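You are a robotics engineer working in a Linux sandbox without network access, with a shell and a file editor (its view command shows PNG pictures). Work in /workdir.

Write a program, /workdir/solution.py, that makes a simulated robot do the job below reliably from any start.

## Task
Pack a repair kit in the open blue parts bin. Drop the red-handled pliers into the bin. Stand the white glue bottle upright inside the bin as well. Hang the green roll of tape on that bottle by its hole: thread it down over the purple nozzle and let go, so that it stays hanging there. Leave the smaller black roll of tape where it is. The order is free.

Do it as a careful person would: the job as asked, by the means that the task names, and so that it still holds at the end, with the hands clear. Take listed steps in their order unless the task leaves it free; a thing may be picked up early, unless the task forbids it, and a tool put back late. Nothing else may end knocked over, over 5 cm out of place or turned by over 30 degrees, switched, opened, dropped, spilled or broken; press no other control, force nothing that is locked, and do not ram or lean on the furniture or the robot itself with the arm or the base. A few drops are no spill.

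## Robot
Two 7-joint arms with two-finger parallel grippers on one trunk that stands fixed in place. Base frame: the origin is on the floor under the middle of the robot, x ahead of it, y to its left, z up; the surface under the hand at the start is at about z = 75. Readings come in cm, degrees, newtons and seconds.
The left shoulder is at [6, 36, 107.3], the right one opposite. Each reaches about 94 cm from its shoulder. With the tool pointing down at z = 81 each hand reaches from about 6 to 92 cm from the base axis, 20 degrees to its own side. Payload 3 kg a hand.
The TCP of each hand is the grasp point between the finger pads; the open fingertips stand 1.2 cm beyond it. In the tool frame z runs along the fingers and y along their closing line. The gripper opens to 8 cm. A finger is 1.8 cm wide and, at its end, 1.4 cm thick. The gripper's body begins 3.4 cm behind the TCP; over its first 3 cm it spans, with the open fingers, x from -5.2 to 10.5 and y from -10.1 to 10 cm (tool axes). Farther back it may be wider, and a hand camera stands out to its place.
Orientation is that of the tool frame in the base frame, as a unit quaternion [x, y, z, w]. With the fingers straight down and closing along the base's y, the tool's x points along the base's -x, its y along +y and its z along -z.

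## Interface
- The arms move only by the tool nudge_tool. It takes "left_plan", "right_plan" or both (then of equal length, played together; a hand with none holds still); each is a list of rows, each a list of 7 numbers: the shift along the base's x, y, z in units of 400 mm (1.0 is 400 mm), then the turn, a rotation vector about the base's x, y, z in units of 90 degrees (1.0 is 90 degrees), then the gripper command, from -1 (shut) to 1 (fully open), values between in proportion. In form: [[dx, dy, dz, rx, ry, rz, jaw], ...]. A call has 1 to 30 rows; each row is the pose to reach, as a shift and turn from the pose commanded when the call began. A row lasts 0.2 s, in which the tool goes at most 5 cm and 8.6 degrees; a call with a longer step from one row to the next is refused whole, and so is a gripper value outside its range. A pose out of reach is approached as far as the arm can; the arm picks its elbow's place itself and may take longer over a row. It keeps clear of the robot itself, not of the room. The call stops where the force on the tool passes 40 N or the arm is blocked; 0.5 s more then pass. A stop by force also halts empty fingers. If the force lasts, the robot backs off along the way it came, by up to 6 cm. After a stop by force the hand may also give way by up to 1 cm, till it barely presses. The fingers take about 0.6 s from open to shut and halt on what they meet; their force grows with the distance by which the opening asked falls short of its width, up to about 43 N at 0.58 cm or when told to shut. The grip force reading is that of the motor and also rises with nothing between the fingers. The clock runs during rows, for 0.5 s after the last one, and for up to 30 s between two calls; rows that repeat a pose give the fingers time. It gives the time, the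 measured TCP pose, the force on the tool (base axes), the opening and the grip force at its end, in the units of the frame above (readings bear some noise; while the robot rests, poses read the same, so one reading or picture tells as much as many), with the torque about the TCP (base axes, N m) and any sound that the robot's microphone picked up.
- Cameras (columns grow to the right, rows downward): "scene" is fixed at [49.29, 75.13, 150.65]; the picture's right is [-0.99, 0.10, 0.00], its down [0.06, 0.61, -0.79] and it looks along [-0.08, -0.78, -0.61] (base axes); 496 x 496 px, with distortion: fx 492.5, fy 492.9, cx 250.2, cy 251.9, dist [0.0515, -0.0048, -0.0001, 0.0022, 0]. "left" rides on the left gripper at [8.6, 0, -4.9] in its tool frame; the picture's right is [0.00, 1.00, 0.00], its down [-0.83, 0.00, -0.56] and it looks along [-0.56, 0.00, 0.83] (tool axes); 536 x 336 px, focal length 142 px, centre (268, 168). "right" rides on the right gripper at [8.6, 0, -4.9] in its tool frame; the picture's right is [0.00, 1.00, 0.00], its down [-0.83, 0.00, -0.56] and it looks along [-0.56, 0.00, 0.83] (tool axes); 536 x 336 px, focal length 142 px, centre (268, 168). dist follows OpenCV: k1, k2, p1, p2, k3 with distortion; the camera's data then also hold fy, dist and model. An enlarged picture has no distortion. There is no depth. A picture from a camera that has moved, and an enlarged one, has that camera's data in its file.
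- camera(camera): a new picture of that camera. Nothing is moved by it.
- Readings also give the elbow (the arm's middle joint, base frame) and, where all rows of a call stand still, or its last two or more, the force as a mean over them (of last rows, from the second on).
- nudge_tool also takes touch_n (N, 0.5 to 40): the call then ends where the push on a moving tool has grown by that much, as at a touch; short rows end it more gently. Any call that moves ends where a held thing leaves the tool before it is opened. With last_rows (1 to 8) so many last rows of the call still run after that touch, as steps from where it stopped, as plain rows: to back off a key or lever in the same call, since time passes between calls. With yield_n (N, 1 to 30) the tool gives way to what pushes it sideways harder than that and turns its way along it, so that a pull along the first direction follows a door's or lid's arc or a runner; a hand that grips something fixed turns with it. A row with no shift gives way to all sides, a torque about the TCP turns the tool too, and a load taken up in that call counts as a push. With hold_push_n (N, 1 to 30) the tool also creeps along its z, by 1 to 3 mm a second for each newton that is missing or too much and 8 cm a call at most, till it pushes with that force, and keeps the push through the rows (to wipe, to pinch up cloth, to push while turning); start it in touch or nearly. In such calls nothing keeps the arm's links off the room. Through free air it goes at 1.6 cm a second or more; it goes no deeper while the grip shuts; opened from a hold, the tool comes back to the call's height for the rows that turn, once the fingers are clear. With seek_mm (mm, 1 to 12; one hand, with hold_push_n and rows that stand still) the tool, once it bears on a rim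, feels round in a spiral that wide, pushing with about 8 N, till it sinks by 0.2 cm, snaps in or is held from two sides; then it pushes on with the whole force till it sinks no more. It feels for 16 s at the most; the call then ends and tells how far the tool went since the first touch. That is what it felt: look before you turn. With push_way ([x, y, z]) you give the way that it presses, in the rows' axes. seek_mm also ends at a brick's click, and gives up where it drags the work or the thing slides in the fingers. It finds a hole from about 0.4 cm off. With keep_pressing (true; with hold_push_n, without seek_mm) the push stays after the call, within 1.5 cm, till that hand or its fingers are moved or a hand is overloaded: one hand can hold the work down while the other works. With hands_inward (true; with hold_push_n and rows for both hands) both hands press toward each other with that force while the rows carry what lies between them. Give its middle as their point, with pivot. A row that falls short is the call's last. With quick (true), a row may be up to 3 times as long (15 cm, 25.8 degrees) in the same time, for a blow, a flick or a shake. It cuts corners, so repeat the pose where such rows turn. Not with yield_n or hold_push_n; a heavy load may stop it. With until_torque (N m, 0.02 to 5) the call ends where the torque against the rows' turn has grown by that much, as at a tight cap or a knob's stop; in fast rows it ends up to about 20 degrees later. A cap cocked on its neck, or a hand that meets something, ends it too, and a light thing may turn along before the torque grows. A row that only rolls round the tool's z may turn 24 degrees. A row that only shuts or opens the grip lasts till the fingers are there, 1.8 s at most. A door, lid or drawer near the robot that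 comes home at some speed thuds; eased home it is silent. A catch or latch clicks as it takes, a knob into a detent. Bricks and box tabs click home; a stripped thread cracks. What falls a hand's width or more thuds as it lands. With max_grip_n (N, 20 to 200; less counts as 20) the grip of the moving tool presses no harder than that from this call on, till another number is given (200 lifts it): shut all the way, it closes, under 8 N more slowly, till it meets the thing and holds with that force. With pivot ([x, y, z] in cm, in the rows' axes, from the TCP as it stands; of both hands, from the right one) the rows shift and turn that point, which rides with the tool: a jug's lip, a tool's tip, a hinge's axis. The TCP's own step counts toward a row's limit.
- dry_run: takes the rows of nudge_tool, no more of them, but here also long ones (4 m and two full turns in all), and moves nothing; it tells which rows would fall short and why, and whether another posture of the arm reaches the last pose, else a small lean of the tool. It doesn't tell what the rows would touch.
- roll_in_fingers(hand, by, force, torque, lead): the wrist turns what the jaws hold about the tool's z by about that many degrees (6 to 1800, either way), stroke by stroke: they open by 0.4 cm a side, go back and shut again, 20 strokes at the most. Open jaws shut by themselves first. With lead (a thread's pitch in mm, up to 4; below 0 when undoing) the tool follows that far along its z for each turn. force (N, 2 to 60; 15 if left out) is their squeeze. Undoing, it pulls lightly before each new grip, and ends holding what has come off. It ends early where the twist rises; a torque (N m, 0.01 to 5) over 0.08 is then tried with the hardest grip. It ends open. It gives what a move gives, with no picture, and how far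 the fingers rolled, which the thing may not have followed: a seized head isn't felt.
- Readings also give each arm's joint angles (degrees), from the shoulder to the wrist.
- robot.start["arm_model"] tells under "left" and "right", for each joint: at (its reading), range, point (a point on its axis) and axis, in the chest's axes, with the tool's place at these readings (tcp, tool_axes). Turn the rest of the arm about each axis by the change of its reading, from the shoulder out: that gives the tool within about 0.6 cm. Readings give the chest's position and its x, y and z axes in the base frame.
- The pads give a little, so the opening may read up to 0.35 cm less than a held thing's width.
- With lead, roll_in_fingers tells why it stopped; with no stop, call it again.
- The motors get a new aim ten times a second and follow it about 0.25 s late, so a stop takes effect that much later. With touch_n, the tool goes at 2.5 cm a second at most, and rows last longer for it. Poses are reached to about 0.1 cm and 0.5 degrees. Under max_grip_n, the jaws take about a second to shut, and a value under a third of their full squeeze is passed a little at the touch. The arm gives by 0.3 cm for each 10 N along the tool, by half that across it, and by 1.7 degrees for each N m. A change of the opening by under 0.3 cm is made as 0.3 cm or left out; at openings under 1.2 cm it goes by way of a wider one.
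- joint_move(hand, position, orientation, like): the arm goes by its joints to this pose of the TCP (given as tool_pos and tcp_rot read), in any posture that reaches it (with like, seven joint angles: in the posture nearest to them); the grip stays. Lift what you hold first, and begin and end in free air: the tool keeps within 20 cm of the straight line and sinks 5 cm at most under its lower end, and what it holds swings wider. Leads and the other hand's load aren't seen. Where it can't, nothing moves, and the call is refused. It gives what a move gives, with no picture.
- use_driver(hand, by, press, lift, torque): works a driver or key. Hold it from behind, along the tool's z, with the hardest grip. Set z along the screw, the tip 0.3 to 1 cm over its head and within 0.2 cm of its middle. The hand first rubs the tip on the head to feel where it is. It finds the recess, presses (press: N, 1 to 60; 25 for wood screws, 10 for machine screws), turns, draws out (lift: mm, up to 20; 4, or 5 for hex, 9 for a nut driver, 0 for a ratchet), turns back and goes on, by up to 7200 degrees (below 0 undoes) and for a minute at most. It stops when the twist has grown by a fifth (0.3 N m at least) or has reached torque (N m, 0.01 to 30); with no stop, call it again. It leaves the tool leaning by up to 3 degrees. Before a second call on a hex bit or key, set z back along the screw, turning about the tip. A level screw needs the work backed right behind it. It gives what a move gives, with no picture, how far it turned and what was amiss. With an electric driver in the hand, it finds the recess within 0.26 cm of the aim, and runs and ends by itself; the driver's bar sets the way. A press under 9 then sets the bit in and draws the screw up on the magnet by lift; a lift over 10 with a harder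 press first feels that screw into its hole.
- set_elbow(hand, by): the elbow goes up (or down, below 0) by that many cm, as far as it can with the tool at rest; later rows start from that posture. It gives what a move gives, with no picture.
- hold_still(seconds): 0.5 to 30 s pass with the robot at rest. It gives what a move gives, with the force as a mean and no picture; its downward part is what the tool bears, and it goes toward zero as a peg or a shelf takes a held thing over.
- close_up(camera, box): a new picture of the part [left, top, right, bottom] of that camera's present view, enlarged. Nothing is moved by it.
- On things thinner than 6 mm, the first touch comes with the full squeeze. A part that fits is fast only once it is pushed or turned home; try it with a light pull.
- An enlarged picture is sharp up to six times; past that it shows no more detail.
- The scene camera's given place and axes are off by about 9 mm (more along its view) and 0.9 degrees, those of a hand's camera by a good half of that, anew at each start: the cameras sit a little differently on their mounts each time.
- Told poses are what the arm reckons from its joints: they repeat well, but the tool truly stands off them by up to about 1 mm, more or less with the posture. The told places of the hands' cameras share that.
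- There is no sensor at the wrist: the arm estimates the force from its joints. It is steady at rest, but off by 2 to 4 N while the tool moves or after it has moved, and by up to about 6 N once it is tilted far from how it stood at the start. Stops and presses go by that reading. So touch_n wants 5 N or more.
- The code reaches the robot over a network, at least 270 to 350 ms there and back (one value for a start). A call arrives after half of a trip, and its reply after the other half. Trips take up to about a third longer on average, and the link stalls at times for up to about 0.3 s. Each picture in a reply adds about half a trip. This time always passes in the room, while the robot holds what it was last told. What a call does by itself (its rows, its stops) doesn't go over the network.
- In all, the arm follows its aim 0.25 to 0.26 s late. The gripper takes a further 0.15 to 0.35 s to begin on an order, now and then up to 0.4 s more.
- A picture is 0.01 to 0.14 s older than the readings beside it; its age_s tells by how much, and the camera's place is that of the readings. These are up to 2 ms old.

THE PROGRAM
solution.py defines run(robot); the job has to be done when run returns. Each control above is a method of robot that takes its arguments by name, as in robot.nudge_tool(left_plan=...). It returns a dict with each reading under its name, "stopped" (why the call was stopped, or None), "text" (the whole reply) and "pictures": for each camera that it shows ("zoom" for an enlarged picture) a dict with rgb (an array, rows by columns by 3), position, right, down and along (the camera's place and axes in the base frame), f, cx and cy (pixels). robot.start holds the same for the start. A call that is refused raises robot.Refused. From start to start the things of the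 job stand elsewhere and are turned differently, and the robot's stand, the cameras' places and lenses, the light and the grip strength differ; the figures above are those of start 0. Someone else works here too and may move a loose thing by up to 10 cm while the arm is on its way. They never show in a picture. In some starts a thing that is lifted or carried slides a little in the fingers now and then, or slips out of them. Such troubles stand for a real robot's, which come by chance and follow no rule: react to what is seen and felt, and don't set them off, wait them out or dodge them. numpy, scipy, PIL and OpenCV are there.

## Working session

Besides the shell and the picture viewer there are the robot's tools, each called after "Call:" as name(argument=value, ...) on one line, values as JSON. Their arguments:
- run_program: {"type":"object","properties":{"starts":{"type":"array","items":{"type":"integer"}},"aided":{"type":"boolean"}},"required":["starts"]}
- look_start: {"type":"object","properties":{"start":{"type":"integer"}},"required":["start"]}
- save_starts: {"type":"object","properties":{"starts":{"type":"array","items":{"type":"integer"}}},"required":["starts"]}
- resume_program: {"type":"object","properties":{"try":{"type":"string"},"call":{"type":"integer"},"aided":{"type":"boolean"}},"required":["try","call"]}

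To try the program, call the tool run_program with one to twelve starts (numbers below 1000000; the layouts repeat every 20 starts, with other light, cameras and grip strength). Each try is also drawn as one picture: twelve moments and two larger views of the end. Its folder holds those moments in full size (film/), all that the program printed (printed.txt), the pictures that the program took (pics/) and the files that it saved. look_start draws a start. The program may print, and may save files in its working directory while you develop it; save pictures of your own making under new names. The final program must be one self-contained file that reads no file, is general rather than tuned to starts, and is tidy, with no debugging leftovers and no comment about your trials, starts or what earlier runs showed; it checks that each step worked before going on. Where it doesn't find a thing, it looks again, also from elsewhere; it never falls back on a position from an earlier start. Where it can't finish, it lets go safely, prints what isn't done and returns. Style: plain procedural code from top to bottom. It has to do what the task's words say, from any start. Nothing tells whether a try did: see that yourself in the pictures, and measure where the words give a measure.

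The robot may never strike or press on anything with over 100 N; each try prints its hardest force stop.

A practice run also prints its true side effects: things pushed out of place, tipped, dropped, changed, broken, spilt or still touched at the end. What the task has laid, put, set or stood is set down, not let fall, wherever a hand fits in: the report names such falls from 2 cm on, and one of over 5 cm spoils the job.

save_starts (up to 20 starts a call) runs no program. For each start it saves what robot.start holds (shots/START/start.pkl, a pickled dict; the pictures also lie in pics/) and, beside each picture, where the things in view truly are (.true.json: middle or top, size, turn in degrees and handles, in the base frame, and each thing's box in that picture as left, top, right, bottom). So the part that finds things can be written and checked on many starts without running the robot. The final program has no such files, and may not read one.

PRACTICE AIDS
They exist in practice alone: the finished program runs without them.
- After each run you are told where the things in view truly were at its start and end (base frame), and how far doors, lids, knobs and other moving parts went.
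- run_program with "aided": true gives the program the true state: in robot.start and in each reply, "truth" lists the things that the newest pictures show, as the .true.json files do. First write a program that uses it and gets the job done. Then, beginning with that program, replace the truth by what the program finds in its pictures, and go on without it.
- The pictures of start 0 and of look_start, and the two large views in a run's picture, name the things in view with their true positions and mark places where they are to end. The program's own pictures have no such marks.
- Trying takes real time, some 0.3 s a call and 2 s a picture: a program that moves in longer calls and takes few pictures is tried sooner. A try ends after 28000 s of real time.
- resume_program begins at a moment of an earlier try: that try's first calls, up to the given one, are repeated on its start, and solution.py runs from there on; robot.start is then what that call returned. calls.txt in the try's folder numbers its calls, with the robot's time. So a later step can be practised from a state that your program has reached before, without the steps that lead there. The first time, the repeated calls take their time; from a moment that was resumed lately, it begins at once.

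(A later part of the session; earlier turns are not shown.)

View /tmp/m0.png

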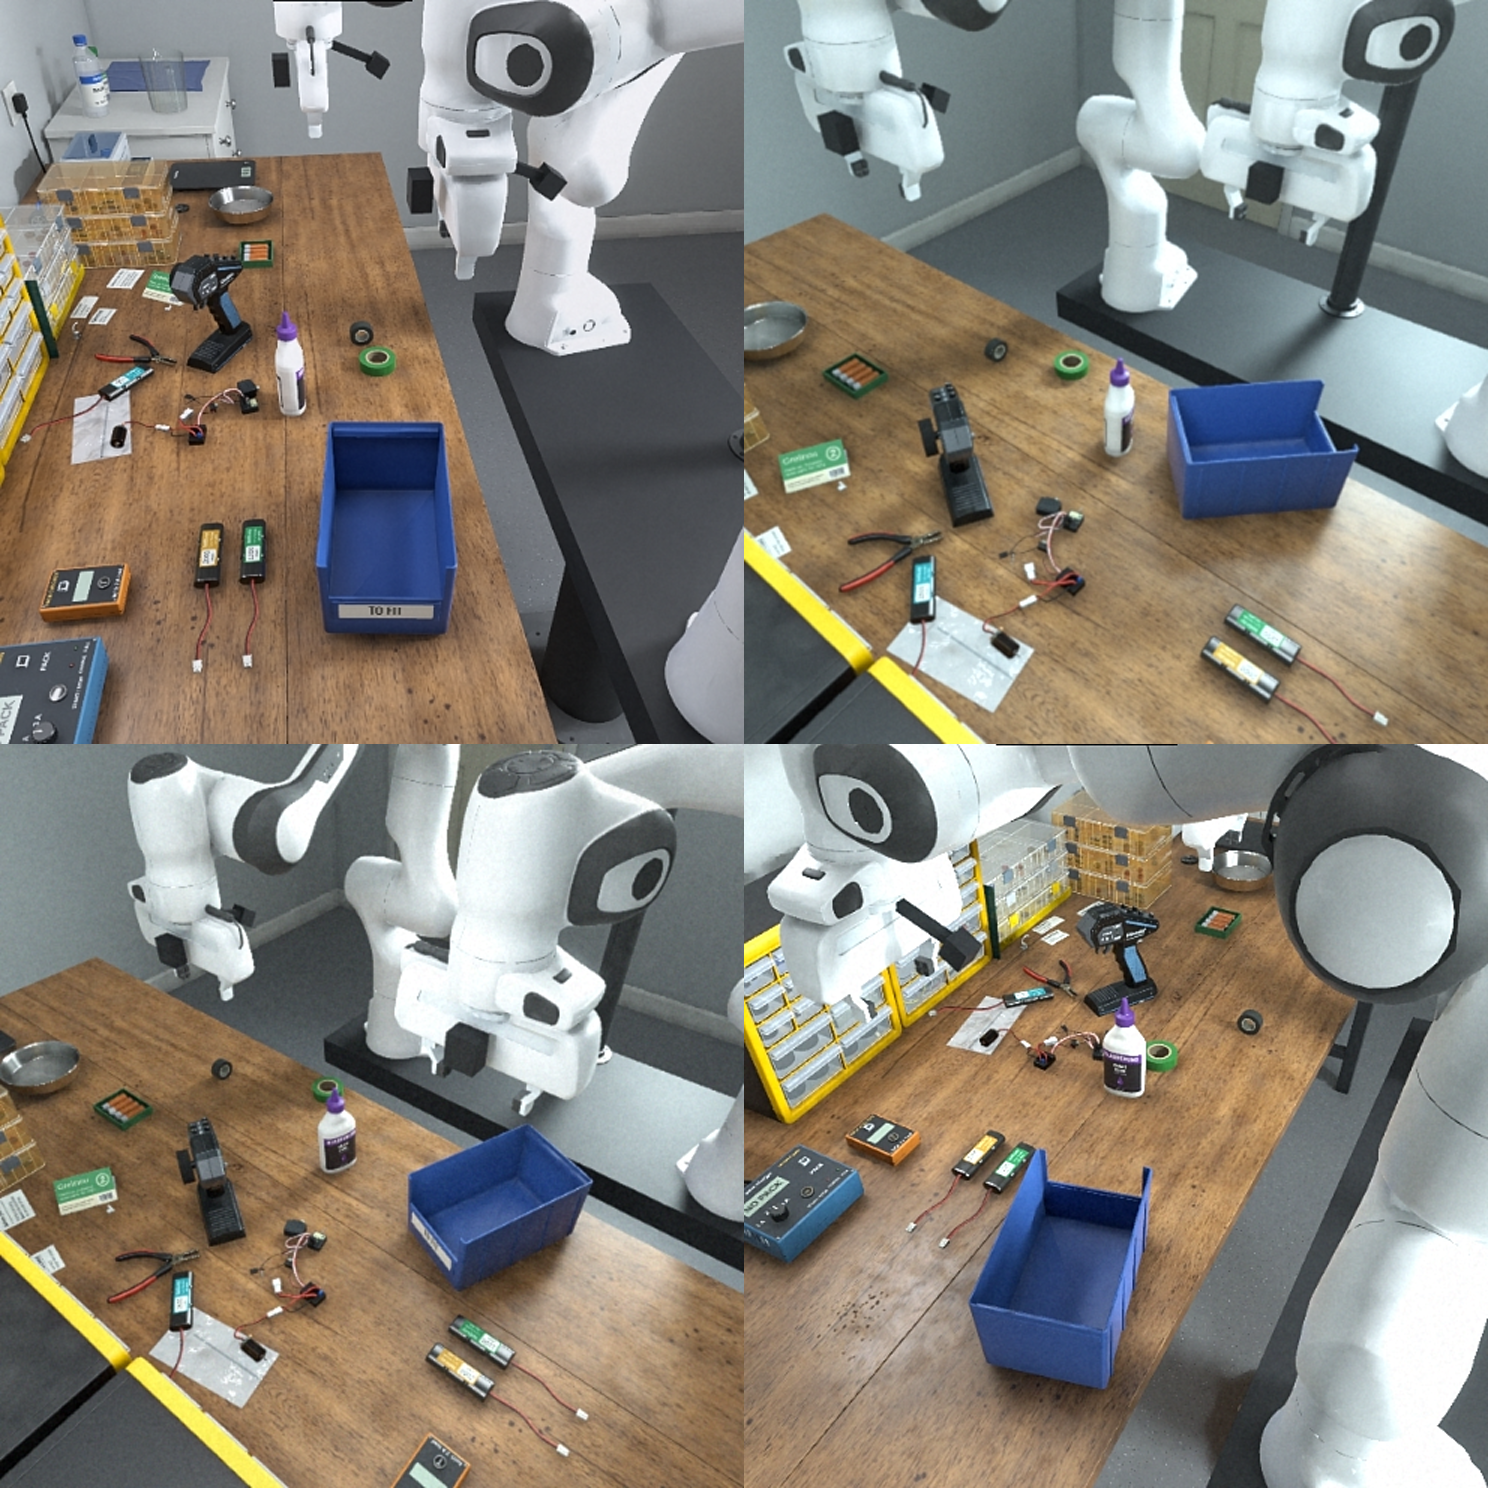

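View /tmp/m4.png

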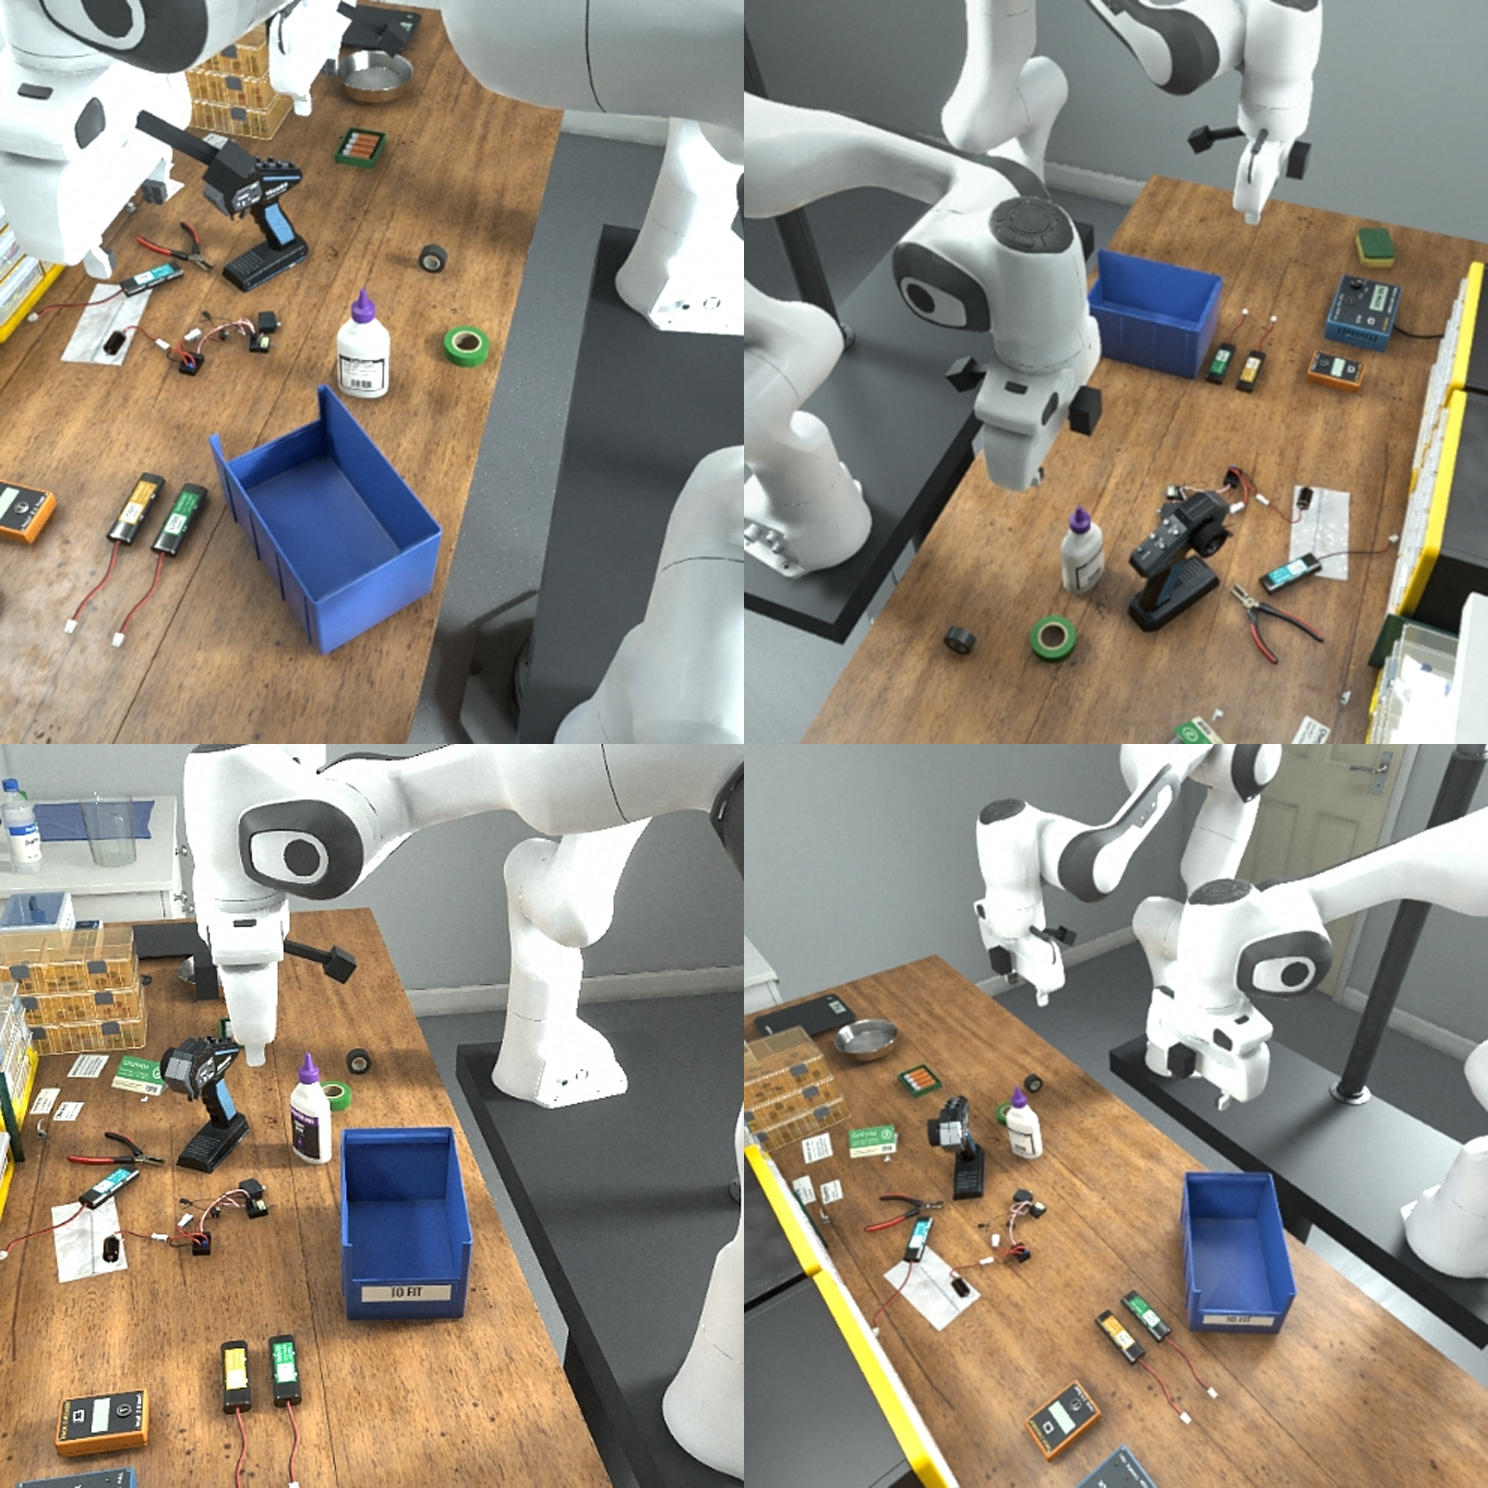

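View /tmp/m8.png

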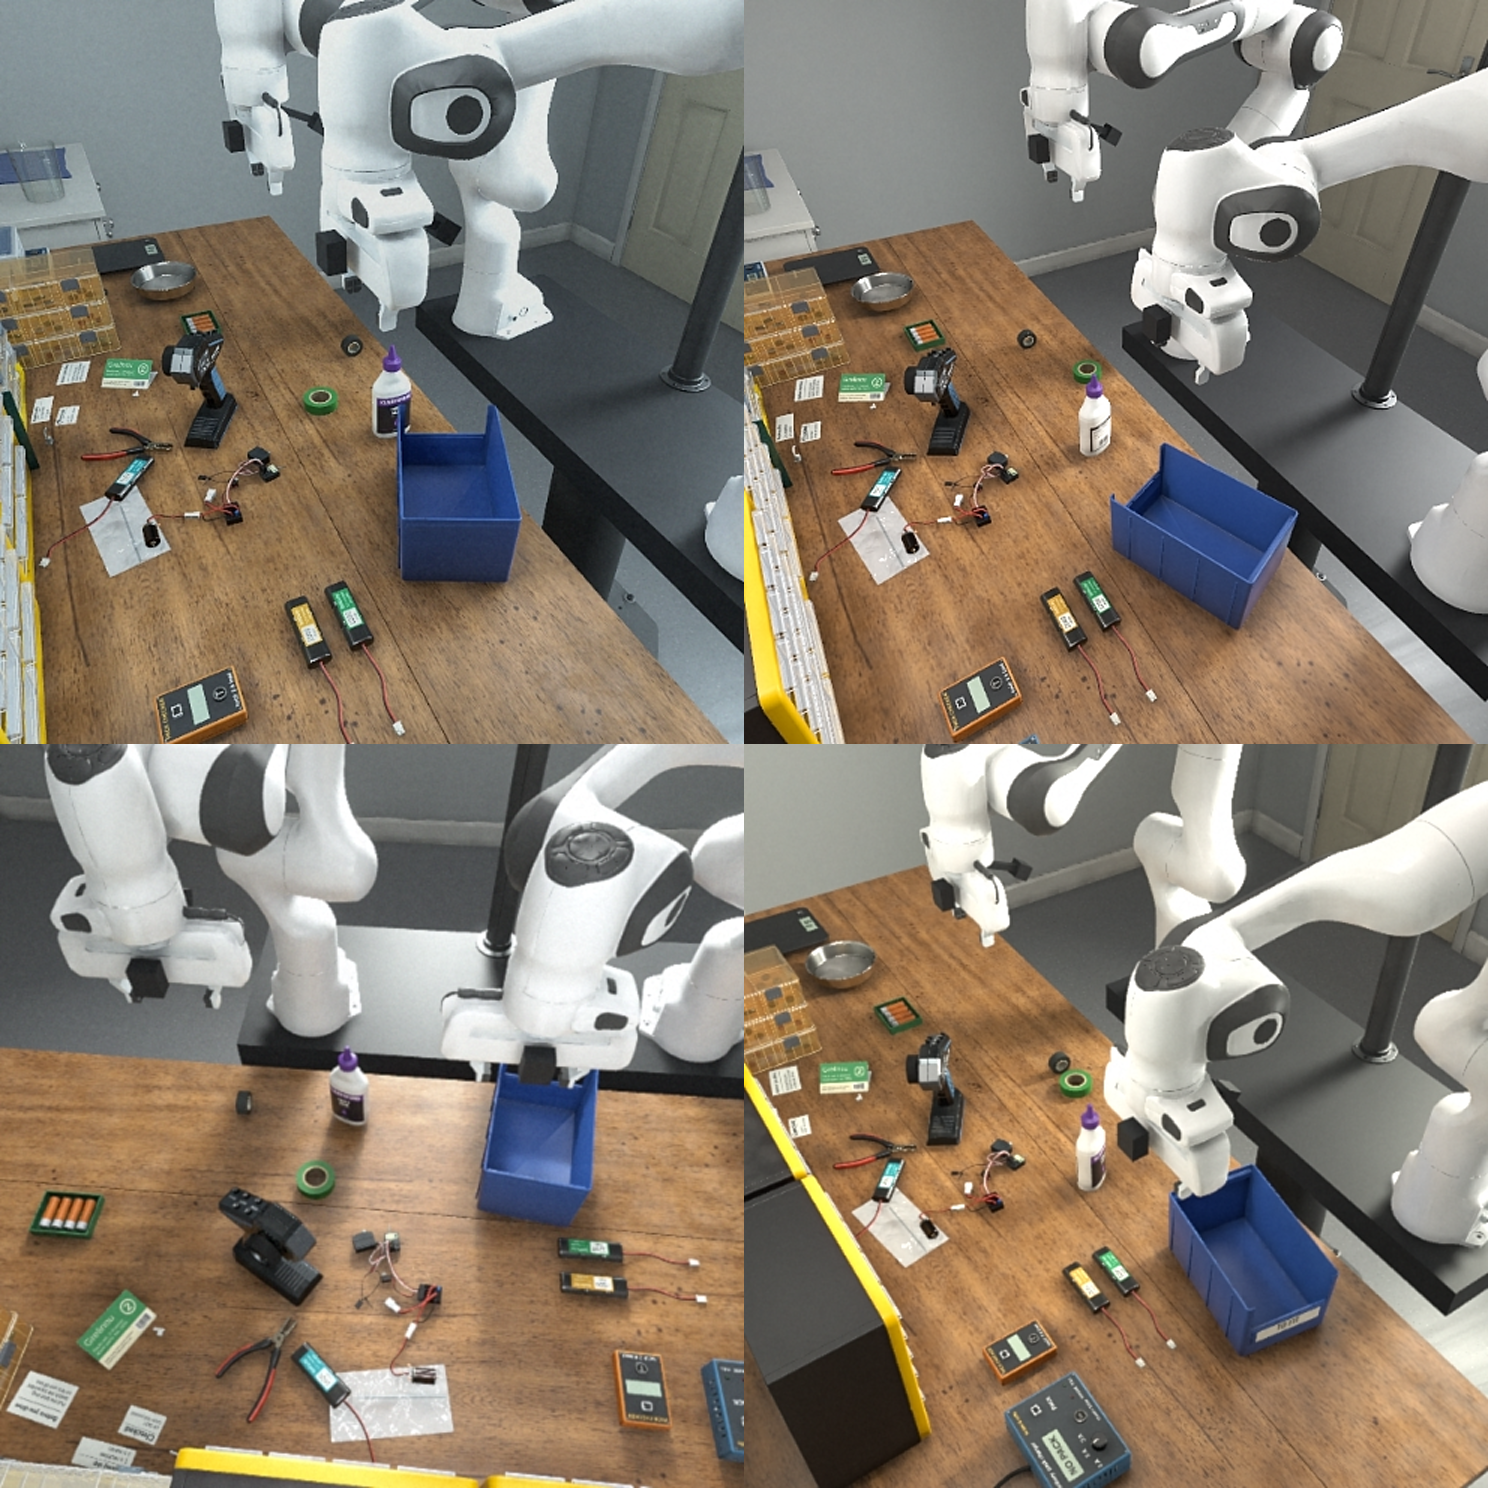

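```bash
cd /workdir; python3 - <<'E'
import json
for s in range(20):
    for c in ['scene','left','right']:
        r=[t for t in json.load(open(f'shots/{s}/pics/000_{c}.true.json'))['things'] if t['name']=='parts bin' and 'top' in t]
        if r: print(s,r[0]); break
E
cat > solution.py <<'E'
import numpy as np, pickle, time
from scipy.spatial.transform import Rotation as Rot
def down(yaw, tilt=0):
    return Rot.from_euler('z',yaw,degrees=True)*Rot.from_euler('y',-tilt,degrees=True)*Rot.from_quat([0,1,0,0])
def run(robot):
    S={'r':robot.start}
    def go(hand,p,R,jaw=1):
        r=S['r']; p0=np.array(r[hand+'_tool_pos']); R0=Rot.from_quat(r[hand+'_tcp_rot'])
        d=np.array(p)-p0; w=(R*R0.inv()).as_rotvec(degrees=True)
        n=int(max(np.linalg.norm(d)/4,np.linalg.norm(w)/8))+1
        rows=[[*(d*k/n/40),*(w*k/n/90),jaw] for k in range(1,n+1)]
        t=time.time()
        S['r']=r=robot.nudge_tool(**{hand+'_plan':rows})
        print(r['text'], list(r.get('pictures',{})), time.time()-t)
    shots=[]
    def zoom(cam,P,half):
        full=robot.camera(camera=cam); pic=full['pictures'][cam]
        shots.append(pic)
        for Q,h in zip(P,half):
            d=np.array(Q)-pic['position']; z=d@pic['along']
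            u=pic['cx']+pic['f']*(d@pic['right'])/z; v=pic['cy']+pic['f']*(d@pic['down'])/z
            hh=h*pic['f']/z
            r=robot.close_up(camera=cam,box=[int(u-hh),int(v-hh),int(u+hh),int(v+hh)])
            z=r['pictures']['zoom']; print(r['text'],[int(u-hh),int(v-hh),int(u+hh),int(v+hh)],z['rgb'].shape,{k:v for k,v in z.items() if k!='rgb'})
            shots.append(z)
    print(robot.start.get('truth'))
    go('left',[35,45,115],down(0))
    go('right',[80,-31,105],down(0,-10))
    zoom('right',[[79,-33,75]],[12])
    go('right',[78,-33,102],down(90))
    zoom('right',[[79,-33,75]],[12])
    go('right',[50,-30,105],down(0))
    go('right',[36,-20,100],down(0))
    zoom('right',[[53,-17,84],[38.4,-25.8,76],[41.7,14.8,80]],[11,5,16])
    go('right',[42,14,105],down(0))
    zoom('right',[[41.7,14.8,80]],[16])
    print(robot.dry_run(right_plan=[[1,1,0,0,0,0,1]]))
    pickle.dump(shots,open('probe.pkl','wb'))
E
```

```text
0 {'name': 'parts bin', 'top': [41.7, 14.8, 75.4], 'size': [13.6, 22.1], 'yaw': 174.0}
1 {'name': 'parts bin', 'top': [36.7, 8.6, 75.4], 'size': [13.6, 22.1], 'yaw': -136.0}
2 {'name': 'parts bin', 'top': [40.4, 8.6, 75.4], 'size': [13.6, 22.1], 'yaw': 68.0}
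3 {'name': 'parts bin', 'top': [40.0, 31.5, 75.4], 'size': [13.6, 22.1], 'yaw': 15.0}
4 {'name': 'parts bin', 'top': [41.4, 21.1, 75.4], 'size': [13.6, 22.1], 'yaw': 48.0}
5 {'name': 'parts bin', 'top': [38.7, 19.9, 75.4], 'size': [13.6, 22.1], 'yaw': -89.0}
6 {'name': 'parts bin', 'top': [36.9, 5.6, 75.4], 'size': [13.6, 22.1], 'yaw': 173.0}
7 {'name': 'parts bin', 'top': [41.8, 15.2, 75.4], 'size': [13.6, 22.1], 'yaw': 139.0}
8 {'name': 'parts bin', 'top': [43.5, 13.5, 75.4], 'size': [13.6, 22.1], 'yaw': -25.0}
9 {'name': 'parts bin', 'top': [40.9, 13.7, 75.4], 'size': [13.6, 22.1], 'yaw': 22.0}
10 {'name': 'parts bin', 'top': [37.6, 4.8, 75.4], 'size': [13.6, 22.1], 'yaw': -98.0}
11 {'name': 'parts bin', 'top': [42.9, 30.1, 75.4], 'size': [13.6, 22.1], 'yaw': 171.0}
12 {'name': 'parts bin', 'top': [37.2, 12.7, 75.4], 'size': [13.6, 22.1], 'yaw': 159.0}
14 {'name': 'parts bin', 'top': [46.1, 20.9, 75.4], 'size': [13.6, 22.1], 'yaw': 82.0}
15 {'name': 'parts bin', 'top': [47.0, 8.4, 75.4], 'size': [13.6, 22.1], 'yaw': -41.0}
16 {'name': 'parts bin', 'top': [46.2, 4.5, 75.4], 'size': [13.6, 22.1], 'yaw': -166.0}
17 {'name': 'parts bin', 'top': [44.6, -3.0, 75.4], 'size': [13.6, 22.1], 'yaw': 165.0}
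18 {'name': 'parts bin', 'top': [50.6, 1.7, 75.4], 'size': [13.6, 22.1], 'yaw': -171.0}
19 {'name': 'parts bin', 'top': [48.0, 8.5, 75.4], 'size': [13.6, 22.1], 'yaw': 11.0}
```

Call:
run_program(starts=[0], aided=true)

```text
start 0: the program ran to its end; ended at 24 s after 17 calls; force stops 0; side effects: none; picture: runs/002_start0/film.png
truly, at the start (base frame, cm): pliers middle [79.9, -31.6, 75.6], turned -90.0 degrees; parts bin top [41.7, 14.8, 75.4], turned 174.0 degrees; glue bottle middle [53.0, -16.9, 83.7], turned -92.0 degrees; insulating tape middle [38.4, -25.8, 75.9], turned -34.0 degrees; steering wheel middle [69.6, -32.5, 90.2], turned to -0.0 degrees (shut 0.0, open 35.0); throttle trigger middle [66.9, -30.6, 87.1], turned to 0.0 degrees (shut 0.0, open 22.0); transmitter middle [65.5, -33.0, 84.6], turned -121.0 degrees; parts bin middle [41.7, 14.8, 81.2], turned 174.0 degrees; insulating tape roll middle [40.5, -33.0, 77.1], turned -90.0 degrees; bind loop middle [62.6, -16.2, 78.3]; steering servo middle [60.3, -20.5, 75.7], turned -68.0 degrees; servo lead middle [62.7, -18.4, 76.1]
truly, at the end (base frame, cm): pliers middle [79.9, -31.6, 75.6], turned -90.0 degrees; parts bin top [41.7, 14.8, 75.4], turned 174.0 degrees; glue bottle middle [53.0, -16.9, 83.7], turned -92.0 degrees; insulating tape middle [38.4, -25.8, 75.9], turned -34.0 degrees; parts bin middle [41.7, 14.8, 81.2], turned 174.0 degrees; green label pack middle [58.5, 13.0, 75.8], turned -90.0 degrees; green pack lead middle [58.4, 22.5, 75.3]; gold label pack middle [64.0, 13.0, 75.8], turned -90.0 degrees; green pack plug middle [58.8, 28.0, 75.3], turned 4.0 degrees; gold pack lead middle [63.9, 22.5, 75.3]; gold pack plug middle [64.3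, 28.0, 75.3], turned 4.0 degrees; load test key middle [75.7, 17.5, 77.8], slid to -0.0 (shut 0.0, open 0.2)
truly, parts that move: steering wheel turns from 0 (shut) to 35 (open) degrees: -0 at the start, -0 to -0 on the way, -0 at the end; throttle trigger turns from 0 (shut) to 22 (open) degrees: 0 at the start, 0 to 0 on the way, 0 at the end; right cabinet top row last drawer slides from 0 (shut) to 105 (open) mm: 0 at the start, 0 to 0 on the way, 0 at the end; right cabinet top row third drawer slides from 0 (shut) to 105 (open) mm: 0 at the start, 0 to 0 on the way, 0 at the end; right cabinet fourth row last drawer slides from 0 (shut) to 105 (open) mm: 0 at the start, 0 to 0 on the way, 0 at the end; upper clear parts case left latch turns from 0 (shut) to 90 (open) degrees: -0 at the start, -0 to -0 on the way, -0 at the end; throttle trim knob turns from -120 (shut) to 120 (open) degrees: -0 at the start, -0 to -0 on the way, -0 at the end; steering trim knob turns from -120 (shut) to 120 (open) degrees: -0 at the start, -0 to -0 on the way, -0 at the end
-0.03, 107.3]
chest axes: [[1.0, 0.0, 0.0002], [0.0, 1.0, 0.0003], [-0.0002, -0.0003, 1.0]] [] 0.796736478805542
2.17 times; it has an f, cx and cy of its own [193, 42, 348, 197] (336, 536, 3) {'position': array([ 33.44,  13.97, 109.78]), 'right': array([-0.0025,  1.    ,  0.0034]), 'down': array([8.266e-01, 2.000e-04, 5.629e-01]), 'along': array([ 0.5629,  0.0043, -0.8266]), 'f': 307.4, 'cx': 262.6, 'cy': 273.1, 'age_s': 0.108}
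{'stopped': None, 'text': 'right hand would fall short: row 1 (row 1: the arm is stretched; short by 39.7 cm and 0.0 degrees; no clear posture reaches the last pose from here)', 'right hand would fall short': 'row 1 (row 1: the arm is stretched; short by 39.7 cm and 0.0 degrees; no clear posture reaches the last pose from here)', 'truth': [{'name': 'pliers', 'centre': [79.9, -31.6, 75.6], 'size': [3.5, 14.3, 1.1], 'yaw': -90.0, 'tilt': 0, 'foot_top_z': [75.0, 76.1]}, {'name': 'parts bin', 'top': [41.7, 14.8, 75.4], 'size': [13.6, 22.1], 'yaw': 174.0}, {'name': 'glue bottle', 'centre': [53.0, -16.9, 83.7], 'size': [6.6, 4.2, 17.5], 'yaw': -92.0, 'tilt': 0, 'foot_top_z': [75.0, 92.5]}, {'name': 'insulating tape', 'centre': [38.4, -25.8, 75.9], 'size': [6.2, 6.2, 1.9], 'yaw': -34.0, 'tilt': 0, 'foot_top_z': [75.0, 76.9]}, {'name': 'parts bin', 'centre': [41.7, 14.8, 81.2], 'size': [15.0, 23.5, 12.5], 'yaw': 174.0, 'tilt': 0, 'foot_top_z': [75.0, 87.5], 'handles': [[43.0, 26.2, 81.5]]}, {'name': 'green label pack', 'centre': [58.5, 13.0, 75.8], 'size': [9.2, 3.2, 1.7], 'yaw': -90.0, 'tilt': 0, 'foot_top_z': [75.0, 76.7]}, {'name': 'green pack lead', 'centre': [58.4, 22.5, 75.3], 'corners': [[58.8, 27.5, 75.3], [58.8, 27.5, 75.3], [58.5, 17.5, 75.9], [58.5, 17.5, 75.9]], 'top_z': 75.9}, {'name': 'gold label pack', 'centre': [64.0, 13.0, 75.8], 'size': [9.2, 3.2, 1.7], 'yaw': -90.0, 'tilt': 0, 'foot_top_z': [75.0, 76.7]}, {'name': 'green pack plug', 'centre': [58.8, 28.0, 75.3], 'size': [0.8, 0.5, 1.3], 'yaw': 4.0, 'tilt': 90, 'foot_top_z': [75.0, 75.5]}, {'name': 'gold pack lead', 'centre': [63.9, 22.5, 75.3], 'corners': [[64.3, 27.5, 75.3], [64.3, 27.5, 75.3], [64.0, 17.6, 75.9], [64.0, 17.6, 75.9]], 'top_z': 75.9}, {'name': 'gold pack plug', 'centre': [64.3, 28.0, 75.3], 'size':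 [0.8, 0.5, 1.3], 'yaw': 4.0, 'tilt': 90, 'foot_top_z': [75.0, 75.5]}, {'name': 'load test key', 'centre': [75.7, 17.5, 77.8], 'handles': [[75.7, 17.5, 77.9]], 'moves': 'slides', 'axis': [0.0, 0.0, -1.0], 'now': -0.0, 'shut_open': [0.0, 0.2]}], 'pictures': {}}
```

```bash
cd /workdir/runs/002_start0; ls . pics film; cat calls.txt | cut -c1-200; grep -v -e left_ -e chest printed.txt | cut -c1-260 | tail -n +2 | head -70; python3 - <<'E'
import pickle,cv2,numpy as np
s=pickle.load(open('probe.pkl','rb'))
ims=[p['rgb'][:,:,::-1] for p in s]; print([i.shape for i in ims])
ims=[cv2.resize(i,(536,336)) for i in ims]
while len(ims)%3: ims.append(ims[0]*0)
cv2.imwrite('/tmp/a.png',np.vstack([np.hstack(ims[i:i+3]) for i in range(0,len(ims),3)]))
E
```

```text
.:
calls.txt
film
film.png
pics
printed.txt
probe.pkl
solution.py

film:
00_0s.png
01_0s.png
02_7s.png
03_7s.png
04_12s.png
05_12s.png
06_17s.png
07_17s.png
08_23s.png
09_23s.png
10_24s.png
11_24s.png

pics:
000_left.json
000_left.png
000_right.json
000_right.png
000_scene.json
000_scene.png
004_right.json
004_right.png
005_zoom.json
005_zoom.png
007_right.json
007_right.png
008_zoom.json
008_zoom.png
013_right.json
013_right.png
014_zoom.json
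014_zoom.png
015_zoom.json
015_zoom.png
016_zoom.json
016_zoom.png
018_right.json
018_right.png
020_zoom.json
020_zoom.png
1 3.7 s nudge_tool
2 6.7 s nudge_tool
3 7.2 s camera
4 7.7 s close_up
5 11.2 s nudge_tool
6 11.6 s camera
7 12.1 s close_up
8 15.6 s nudge_tool
9 17.5 s nudge_tool
10 17.9 s camera
11 18.5 s close_up
12 19.0 s close_up
13 19.6 s close_up
14 22.4 s nudge_tool
15 22.8 s camera
16 23.4 s close_up
17 23.9 s dry_run
time_s: 3.7
right_tool_pos: [47.02, -32.02, 115.8]
right_tcp_rot: [0.0, 1.0, 0.0, 0.0]
right_force: [0.7, -0.6, 0.5]
right_wrist_torque: [0.12, 0.07, 0.06]
right_gripper_width: 8.02
right_gripper_force: 0.1
right_joint angles: [0.0, -26.7, 4.7, 132.7, 2.2, 73.9, 3.6]
right_elbow: [-0.79, -35.31, 139.2]
left joints allow a turn about the tool's z of: [250.0, -200.0]
time_s: 6.7
right_tool_pos: [80.0, -30.99, 104.97]
right_tcp_rot: [-0.001, 0.996, 0.001, -0.086]
right_force: [1.1, -0.2, 0.6]
right_wrist_torque: [0.01, 0.07, 0.01]
right_gripper_width: 8.02
right_gripper_force: 0.0
right_joint angles: [2.2, 55.6, 4.0, 34.1, -2.5, 100.3, 4.5]
right_elbow: [36.69, -34.19, 118.4]
right joints allow a turn about the tool's z of: [120.0, -220.0]
3.54 times; it has an f, cx and cy of its own [212, 85, 307, 180] (336, 536, 3) {'position': array([ 72.33, -30.95, 111.21]), 'right': array([-1.2e-03,  1.0e+00,  9.0e-04]), 'down': array([9.122e-01, 8.000e-04, 4.097e-01]), 'along': array([ 0.4097,  0.0012, -0
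time_s: 11.2
right_tool_pos: [77.97, -32.93, 102.01]
right_tcp_rot: [0.709, -0.705, 0.004, -0.001]
right_force: [1.7, -1.0, 0.4]
right_wrist_torque: [-0.08, 0.1, 0.12]
right_gripper_width: 8.02
right_gripper_force: 0.1
right_joint angles: [-10.3, 34.8, 17.4, 77.7, -10.8, 68.8, -82.2]
right_elbow: [30.5, -37.9, 128.8]
right joints allow a turn about the tool's z of: [210.0, -140.0]
3.08 times; it has an f, cx and cy of its own [209, 64, 318, 173] (336, 536, 3) {'position': array([ 77.94, -41.55, 106.86]), 'right': array([-1.0e+00,  2.0e-04, -6.7e-03]), 'down': array([-0.0035,  0.8292,  0.5589]), 'along': array([ 0.0057,  0.5589, -0.8292]
time_s: 15.6
right_tool_pos: [49.98, -30.06, 104.99]
right_tcp_rot: [0.006, 1.0, 0.001, 0.003]
right_force: [2.6, 0.2, -0.3]
right_wrist_torque: [0.07, 0.24, 0.12]
right_gripper_width: 8.02
right_gripper_force: 0.1
right_joint angles: [-8.2, -17.2, 15.2, 140.0, 5.5, 56.3, 4.1]
right_elbow: [4.6, -33.62, 139.8]
right joints allow a turn about the tool's z of: [120.0, -220.0]
time_s: 17.5
right_tool_pos: [36.01, -20.02, 99.98]
right_tcp_rot: [-0.003, 1.0, 0.0, -0.002]
right_force: [1.8, -1.0, 0.9]
right_wrist_torque: [0.06, 0.11, 0.04]
right_gripper_width: 8.02
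right_gripper_force: 0.1
right_joint angles: [3.8, -35.0, 25.4, 160.5, 18.0, 53.3, 13.8]
right_elbow: [-6.2, -33.3, 137.51]
right joints allow a turn about the tool's z of: [140.0, -280.0]
3.39 times; it has an f, cx and cy of its own [231, 161, 330, 260] (336, 536, 3) {'position': array([ 27.47, -20.08, 104.87]), 'right': array([-0.0053,  1.    ,  0.0027]), 'down': array([0.8308, 0.0029, 0.5565]), 'along': array([ 0.5565,  0.0052, -0.8308]), 'f
7.15 times; it has an f, cx and cy of its own [216, 111, 263, 158] (336, 536, 3) {'position': array([ 27.47, -20.08, 104.87]), 'right': array([-0.0054,  1.    ,  0.0027]), 'down': array([0.8308, 0.003 , 0.5566]), 'along': array([ 0.5566,  0.0052, -0.8308]), 'f
2.13 times; it has an f, cx and cy of its own [360, 79, 518, 237] (336, 536, 3) {'position': array([ 27.47, -20.08, 104.87]), 'right': array([-0.0054,  1.    ,  0.0027]), 'down': array([0.8308, 0.003 , 0.5566]), 'along': array([ 0.5566,  0.0052, -0.8308]), 'f'
time_s: 22.4
right_tool_pos: [42.06, 14.02, 105.01]
right_tcp_rot: [-0.001, 1.0, -0.001, 0.0]
right_force: [0.3, 0.7, 1.2]
right_wrist_torque: [0.01, 0.03, 0.12]
right_gripper_width: 8.02
right_gripper_force: 0.1
right_joint angles: [12.0, 18.1, 46.7, 104.5, -14.6, 63.7, 63.7]
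right_elbow: [19.62, -27.01, 135.6]
right joints allow a turn about the tool's z of: [60.0, -300.0]
2.17 times; it has an f, cx and cy of its own [193, 42, 348, 197] (336, 536, 3) {'position': array([ 33.44,  13.97, 109.78]), 'right': array([-0.0025,  1.    ,  0.0034]), 'down': array([8.266e-01, 2.000e-04, 5.629e-01]), 'along': array([ 0.5629,  0.0043, -0.82
{'stopped': None, 'text': 'right hand would fall short: row 1 (row 1: the arm is stretched; short by 39.7 cm and 0.0 degrees; no clear posture reaches the last pose from here)', 'right hand would fall short': 'row 1 (row 1: the arm is stretched; short by 39.7 
[(336, 536, 3), (336, 536, 3), (336, 536, 3), (336, 536, 3), (336, 536, 3), (336, 536, 3), (336, 536, 3), (336, 536, 3), (336, 536, 3), (336, 536, 3)]
```

View /tmp/a.png

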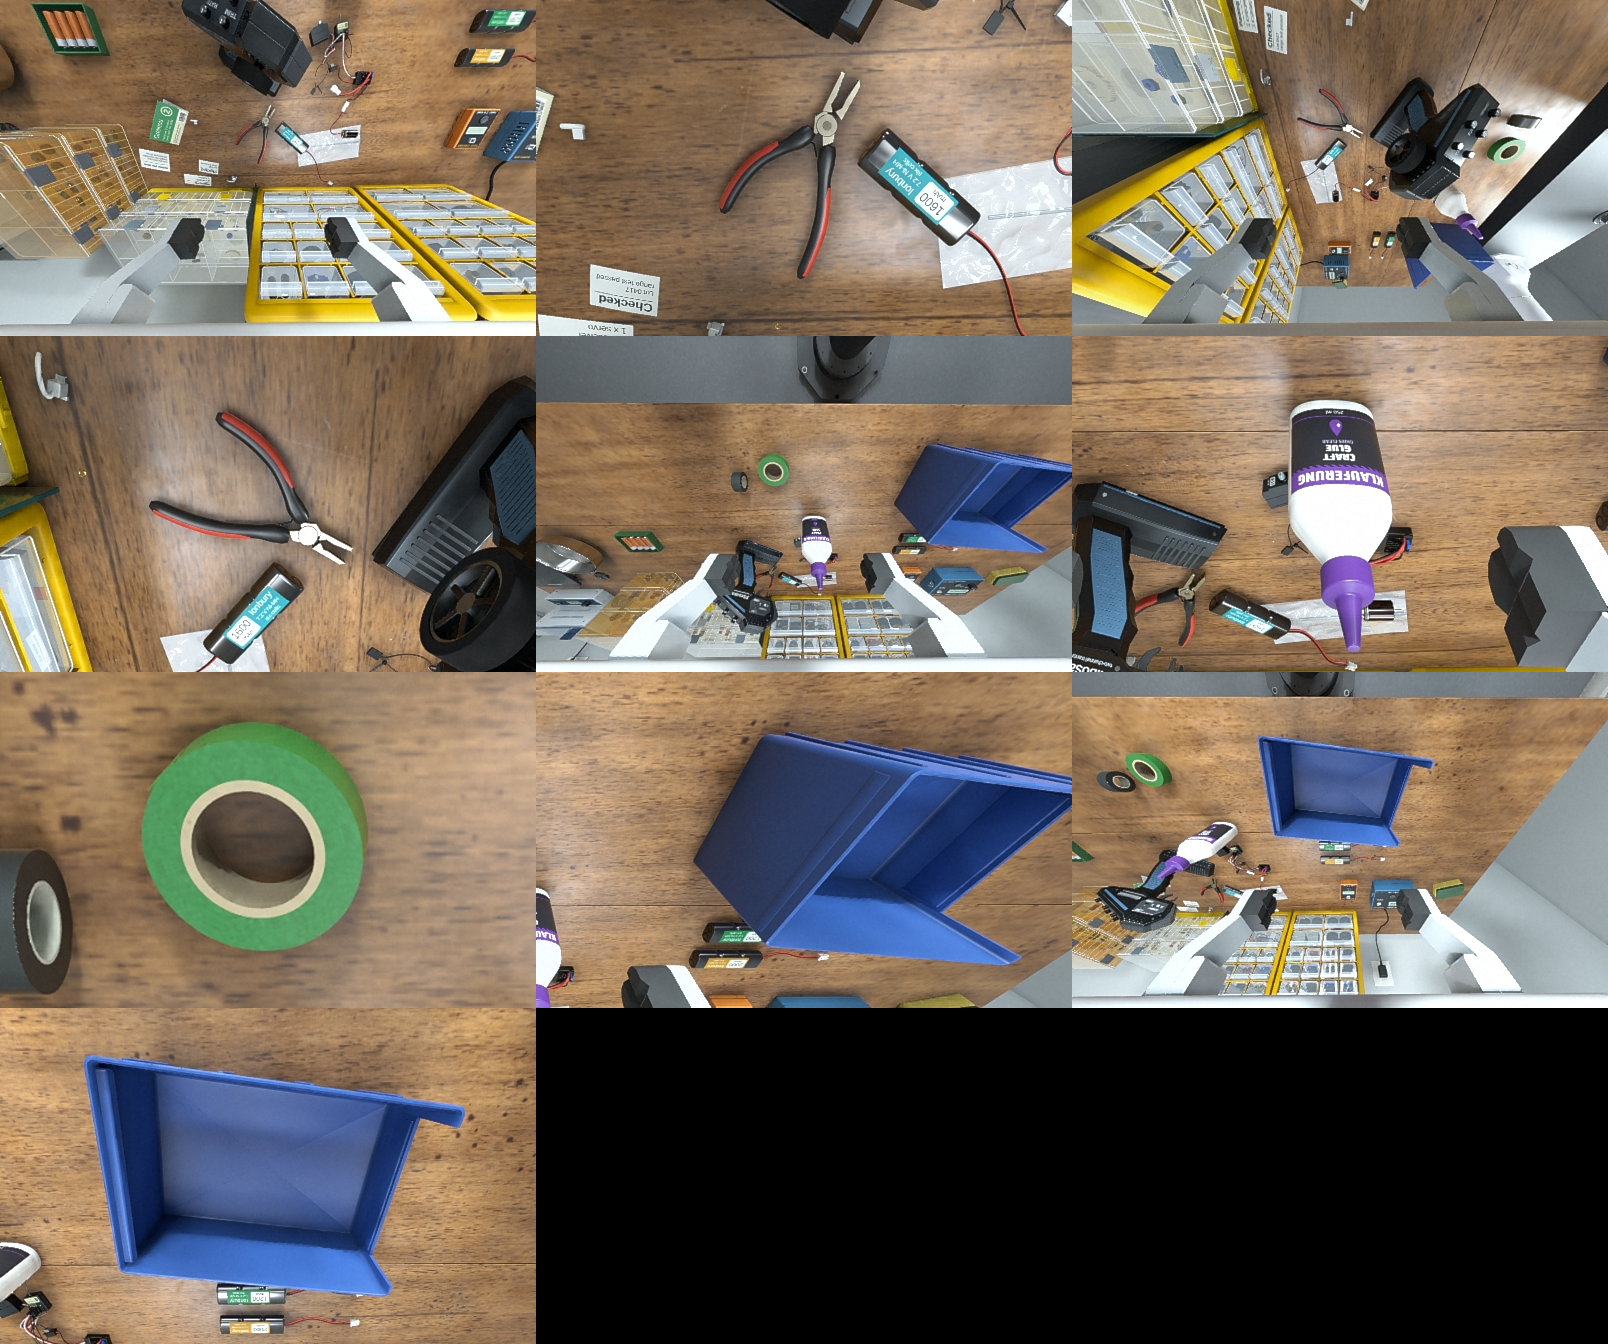

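```bash
mkdir -p /workdir/dev; cd /workdir; cat > dev/u.py <<'E'
import numpy as np, cv2, pickle, json
def proj(pic,P):
    d=np.asarray(P,float)-pic['position']; z=d@pic['along']
    return np.stack([pic['cx']+pic['f']*(d@pic['right'])/z, pic['cy']+pic['f']*(d@pic['down'])/z],-1)
def plane(pic,o,ex,ey,w,h,s,grid=1):
    a,b=np.meshgrid((np.arange(int(w*s))+.5)/s-w/2,(np.arange(int(h*s))+.5)/s-h/2)
    P=np.array(o)+a[...,None]*np.array(ex)+b[...,None]*np.array(ey)
    uv=proj(pic,P).astype(np.float32)
    im=cv2.remap(np.ascontiguousarray(pic['rgb'][:,:,::-1]),uv[...,0]-.5,uv[...,1]-.5,cv2.INTER_CUBIC)
    if grid:
        ov=im.copy()
        for k in range(-int(w/2),int(w/2)+1,grid):
            x=int((k+w/2)*s); cv2.line(ov,(x,0),(x,im.shape[0]),(0,255,255) if k%5==0 else (255,255,255),1)
        for k in range(-int(h/2),int(h/2)+1,grid):
            x=int((k+h/2)*s); cv2.line(ov,(0,x),(im.shape[1],x),(0,255,255) if k%5==0 else (255,255,255),1)
        im=cv2.addWeighted(im,.7,ov,.3,0)
    return im
def tile(ims,n,size=None):
    if size: ims=[cv2.resize(i,size,interpolation=cv2.INTER_AREA) for i in ims]
    H=max(i.shape[0] for i in ims); W=max(i.shape[1] for i in ims)
    ims=[np.pad(i,((0,H-i.shape[0]),(0,W-i.shape[1]),(0,0))) for i in ims]
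    while len(ims)%n: ims.append(ims[0]*0)
    return np.vstack([np.hstack(ims[i:i+n]) for i in range(0,len(ims),n)])
E
python3 - <<'E'
import sys; sys.path.insert(0,'dev')
from u import *
s=pickle.load(open('runs/002_start0/probe.pkl','rb'))
a=plane(s[1],[80,-32,75.8],[0,1,0],[1,0,0],22,22,32)
b=plane(s[3],[80,-32,75.8],[0,1,0],[1,0,0],22,22,32)
v=np.array([53,-16.9,0])-s[5]['position']*[1,1,0]; v/=np.linalg.norm(v)
c=plane(s[5],[53,-16.9,85],[-v[1],v[0],0],[0,0,-1],22,22,32)
d=plane(s[6],[38.4,-25.8,76.9],[0,1,0],[1,0,0],11,11,64)
cv2.imwrite('/tmp/a.png',tile([a,b,c,d],2))
E
```

```text
(no output)
```

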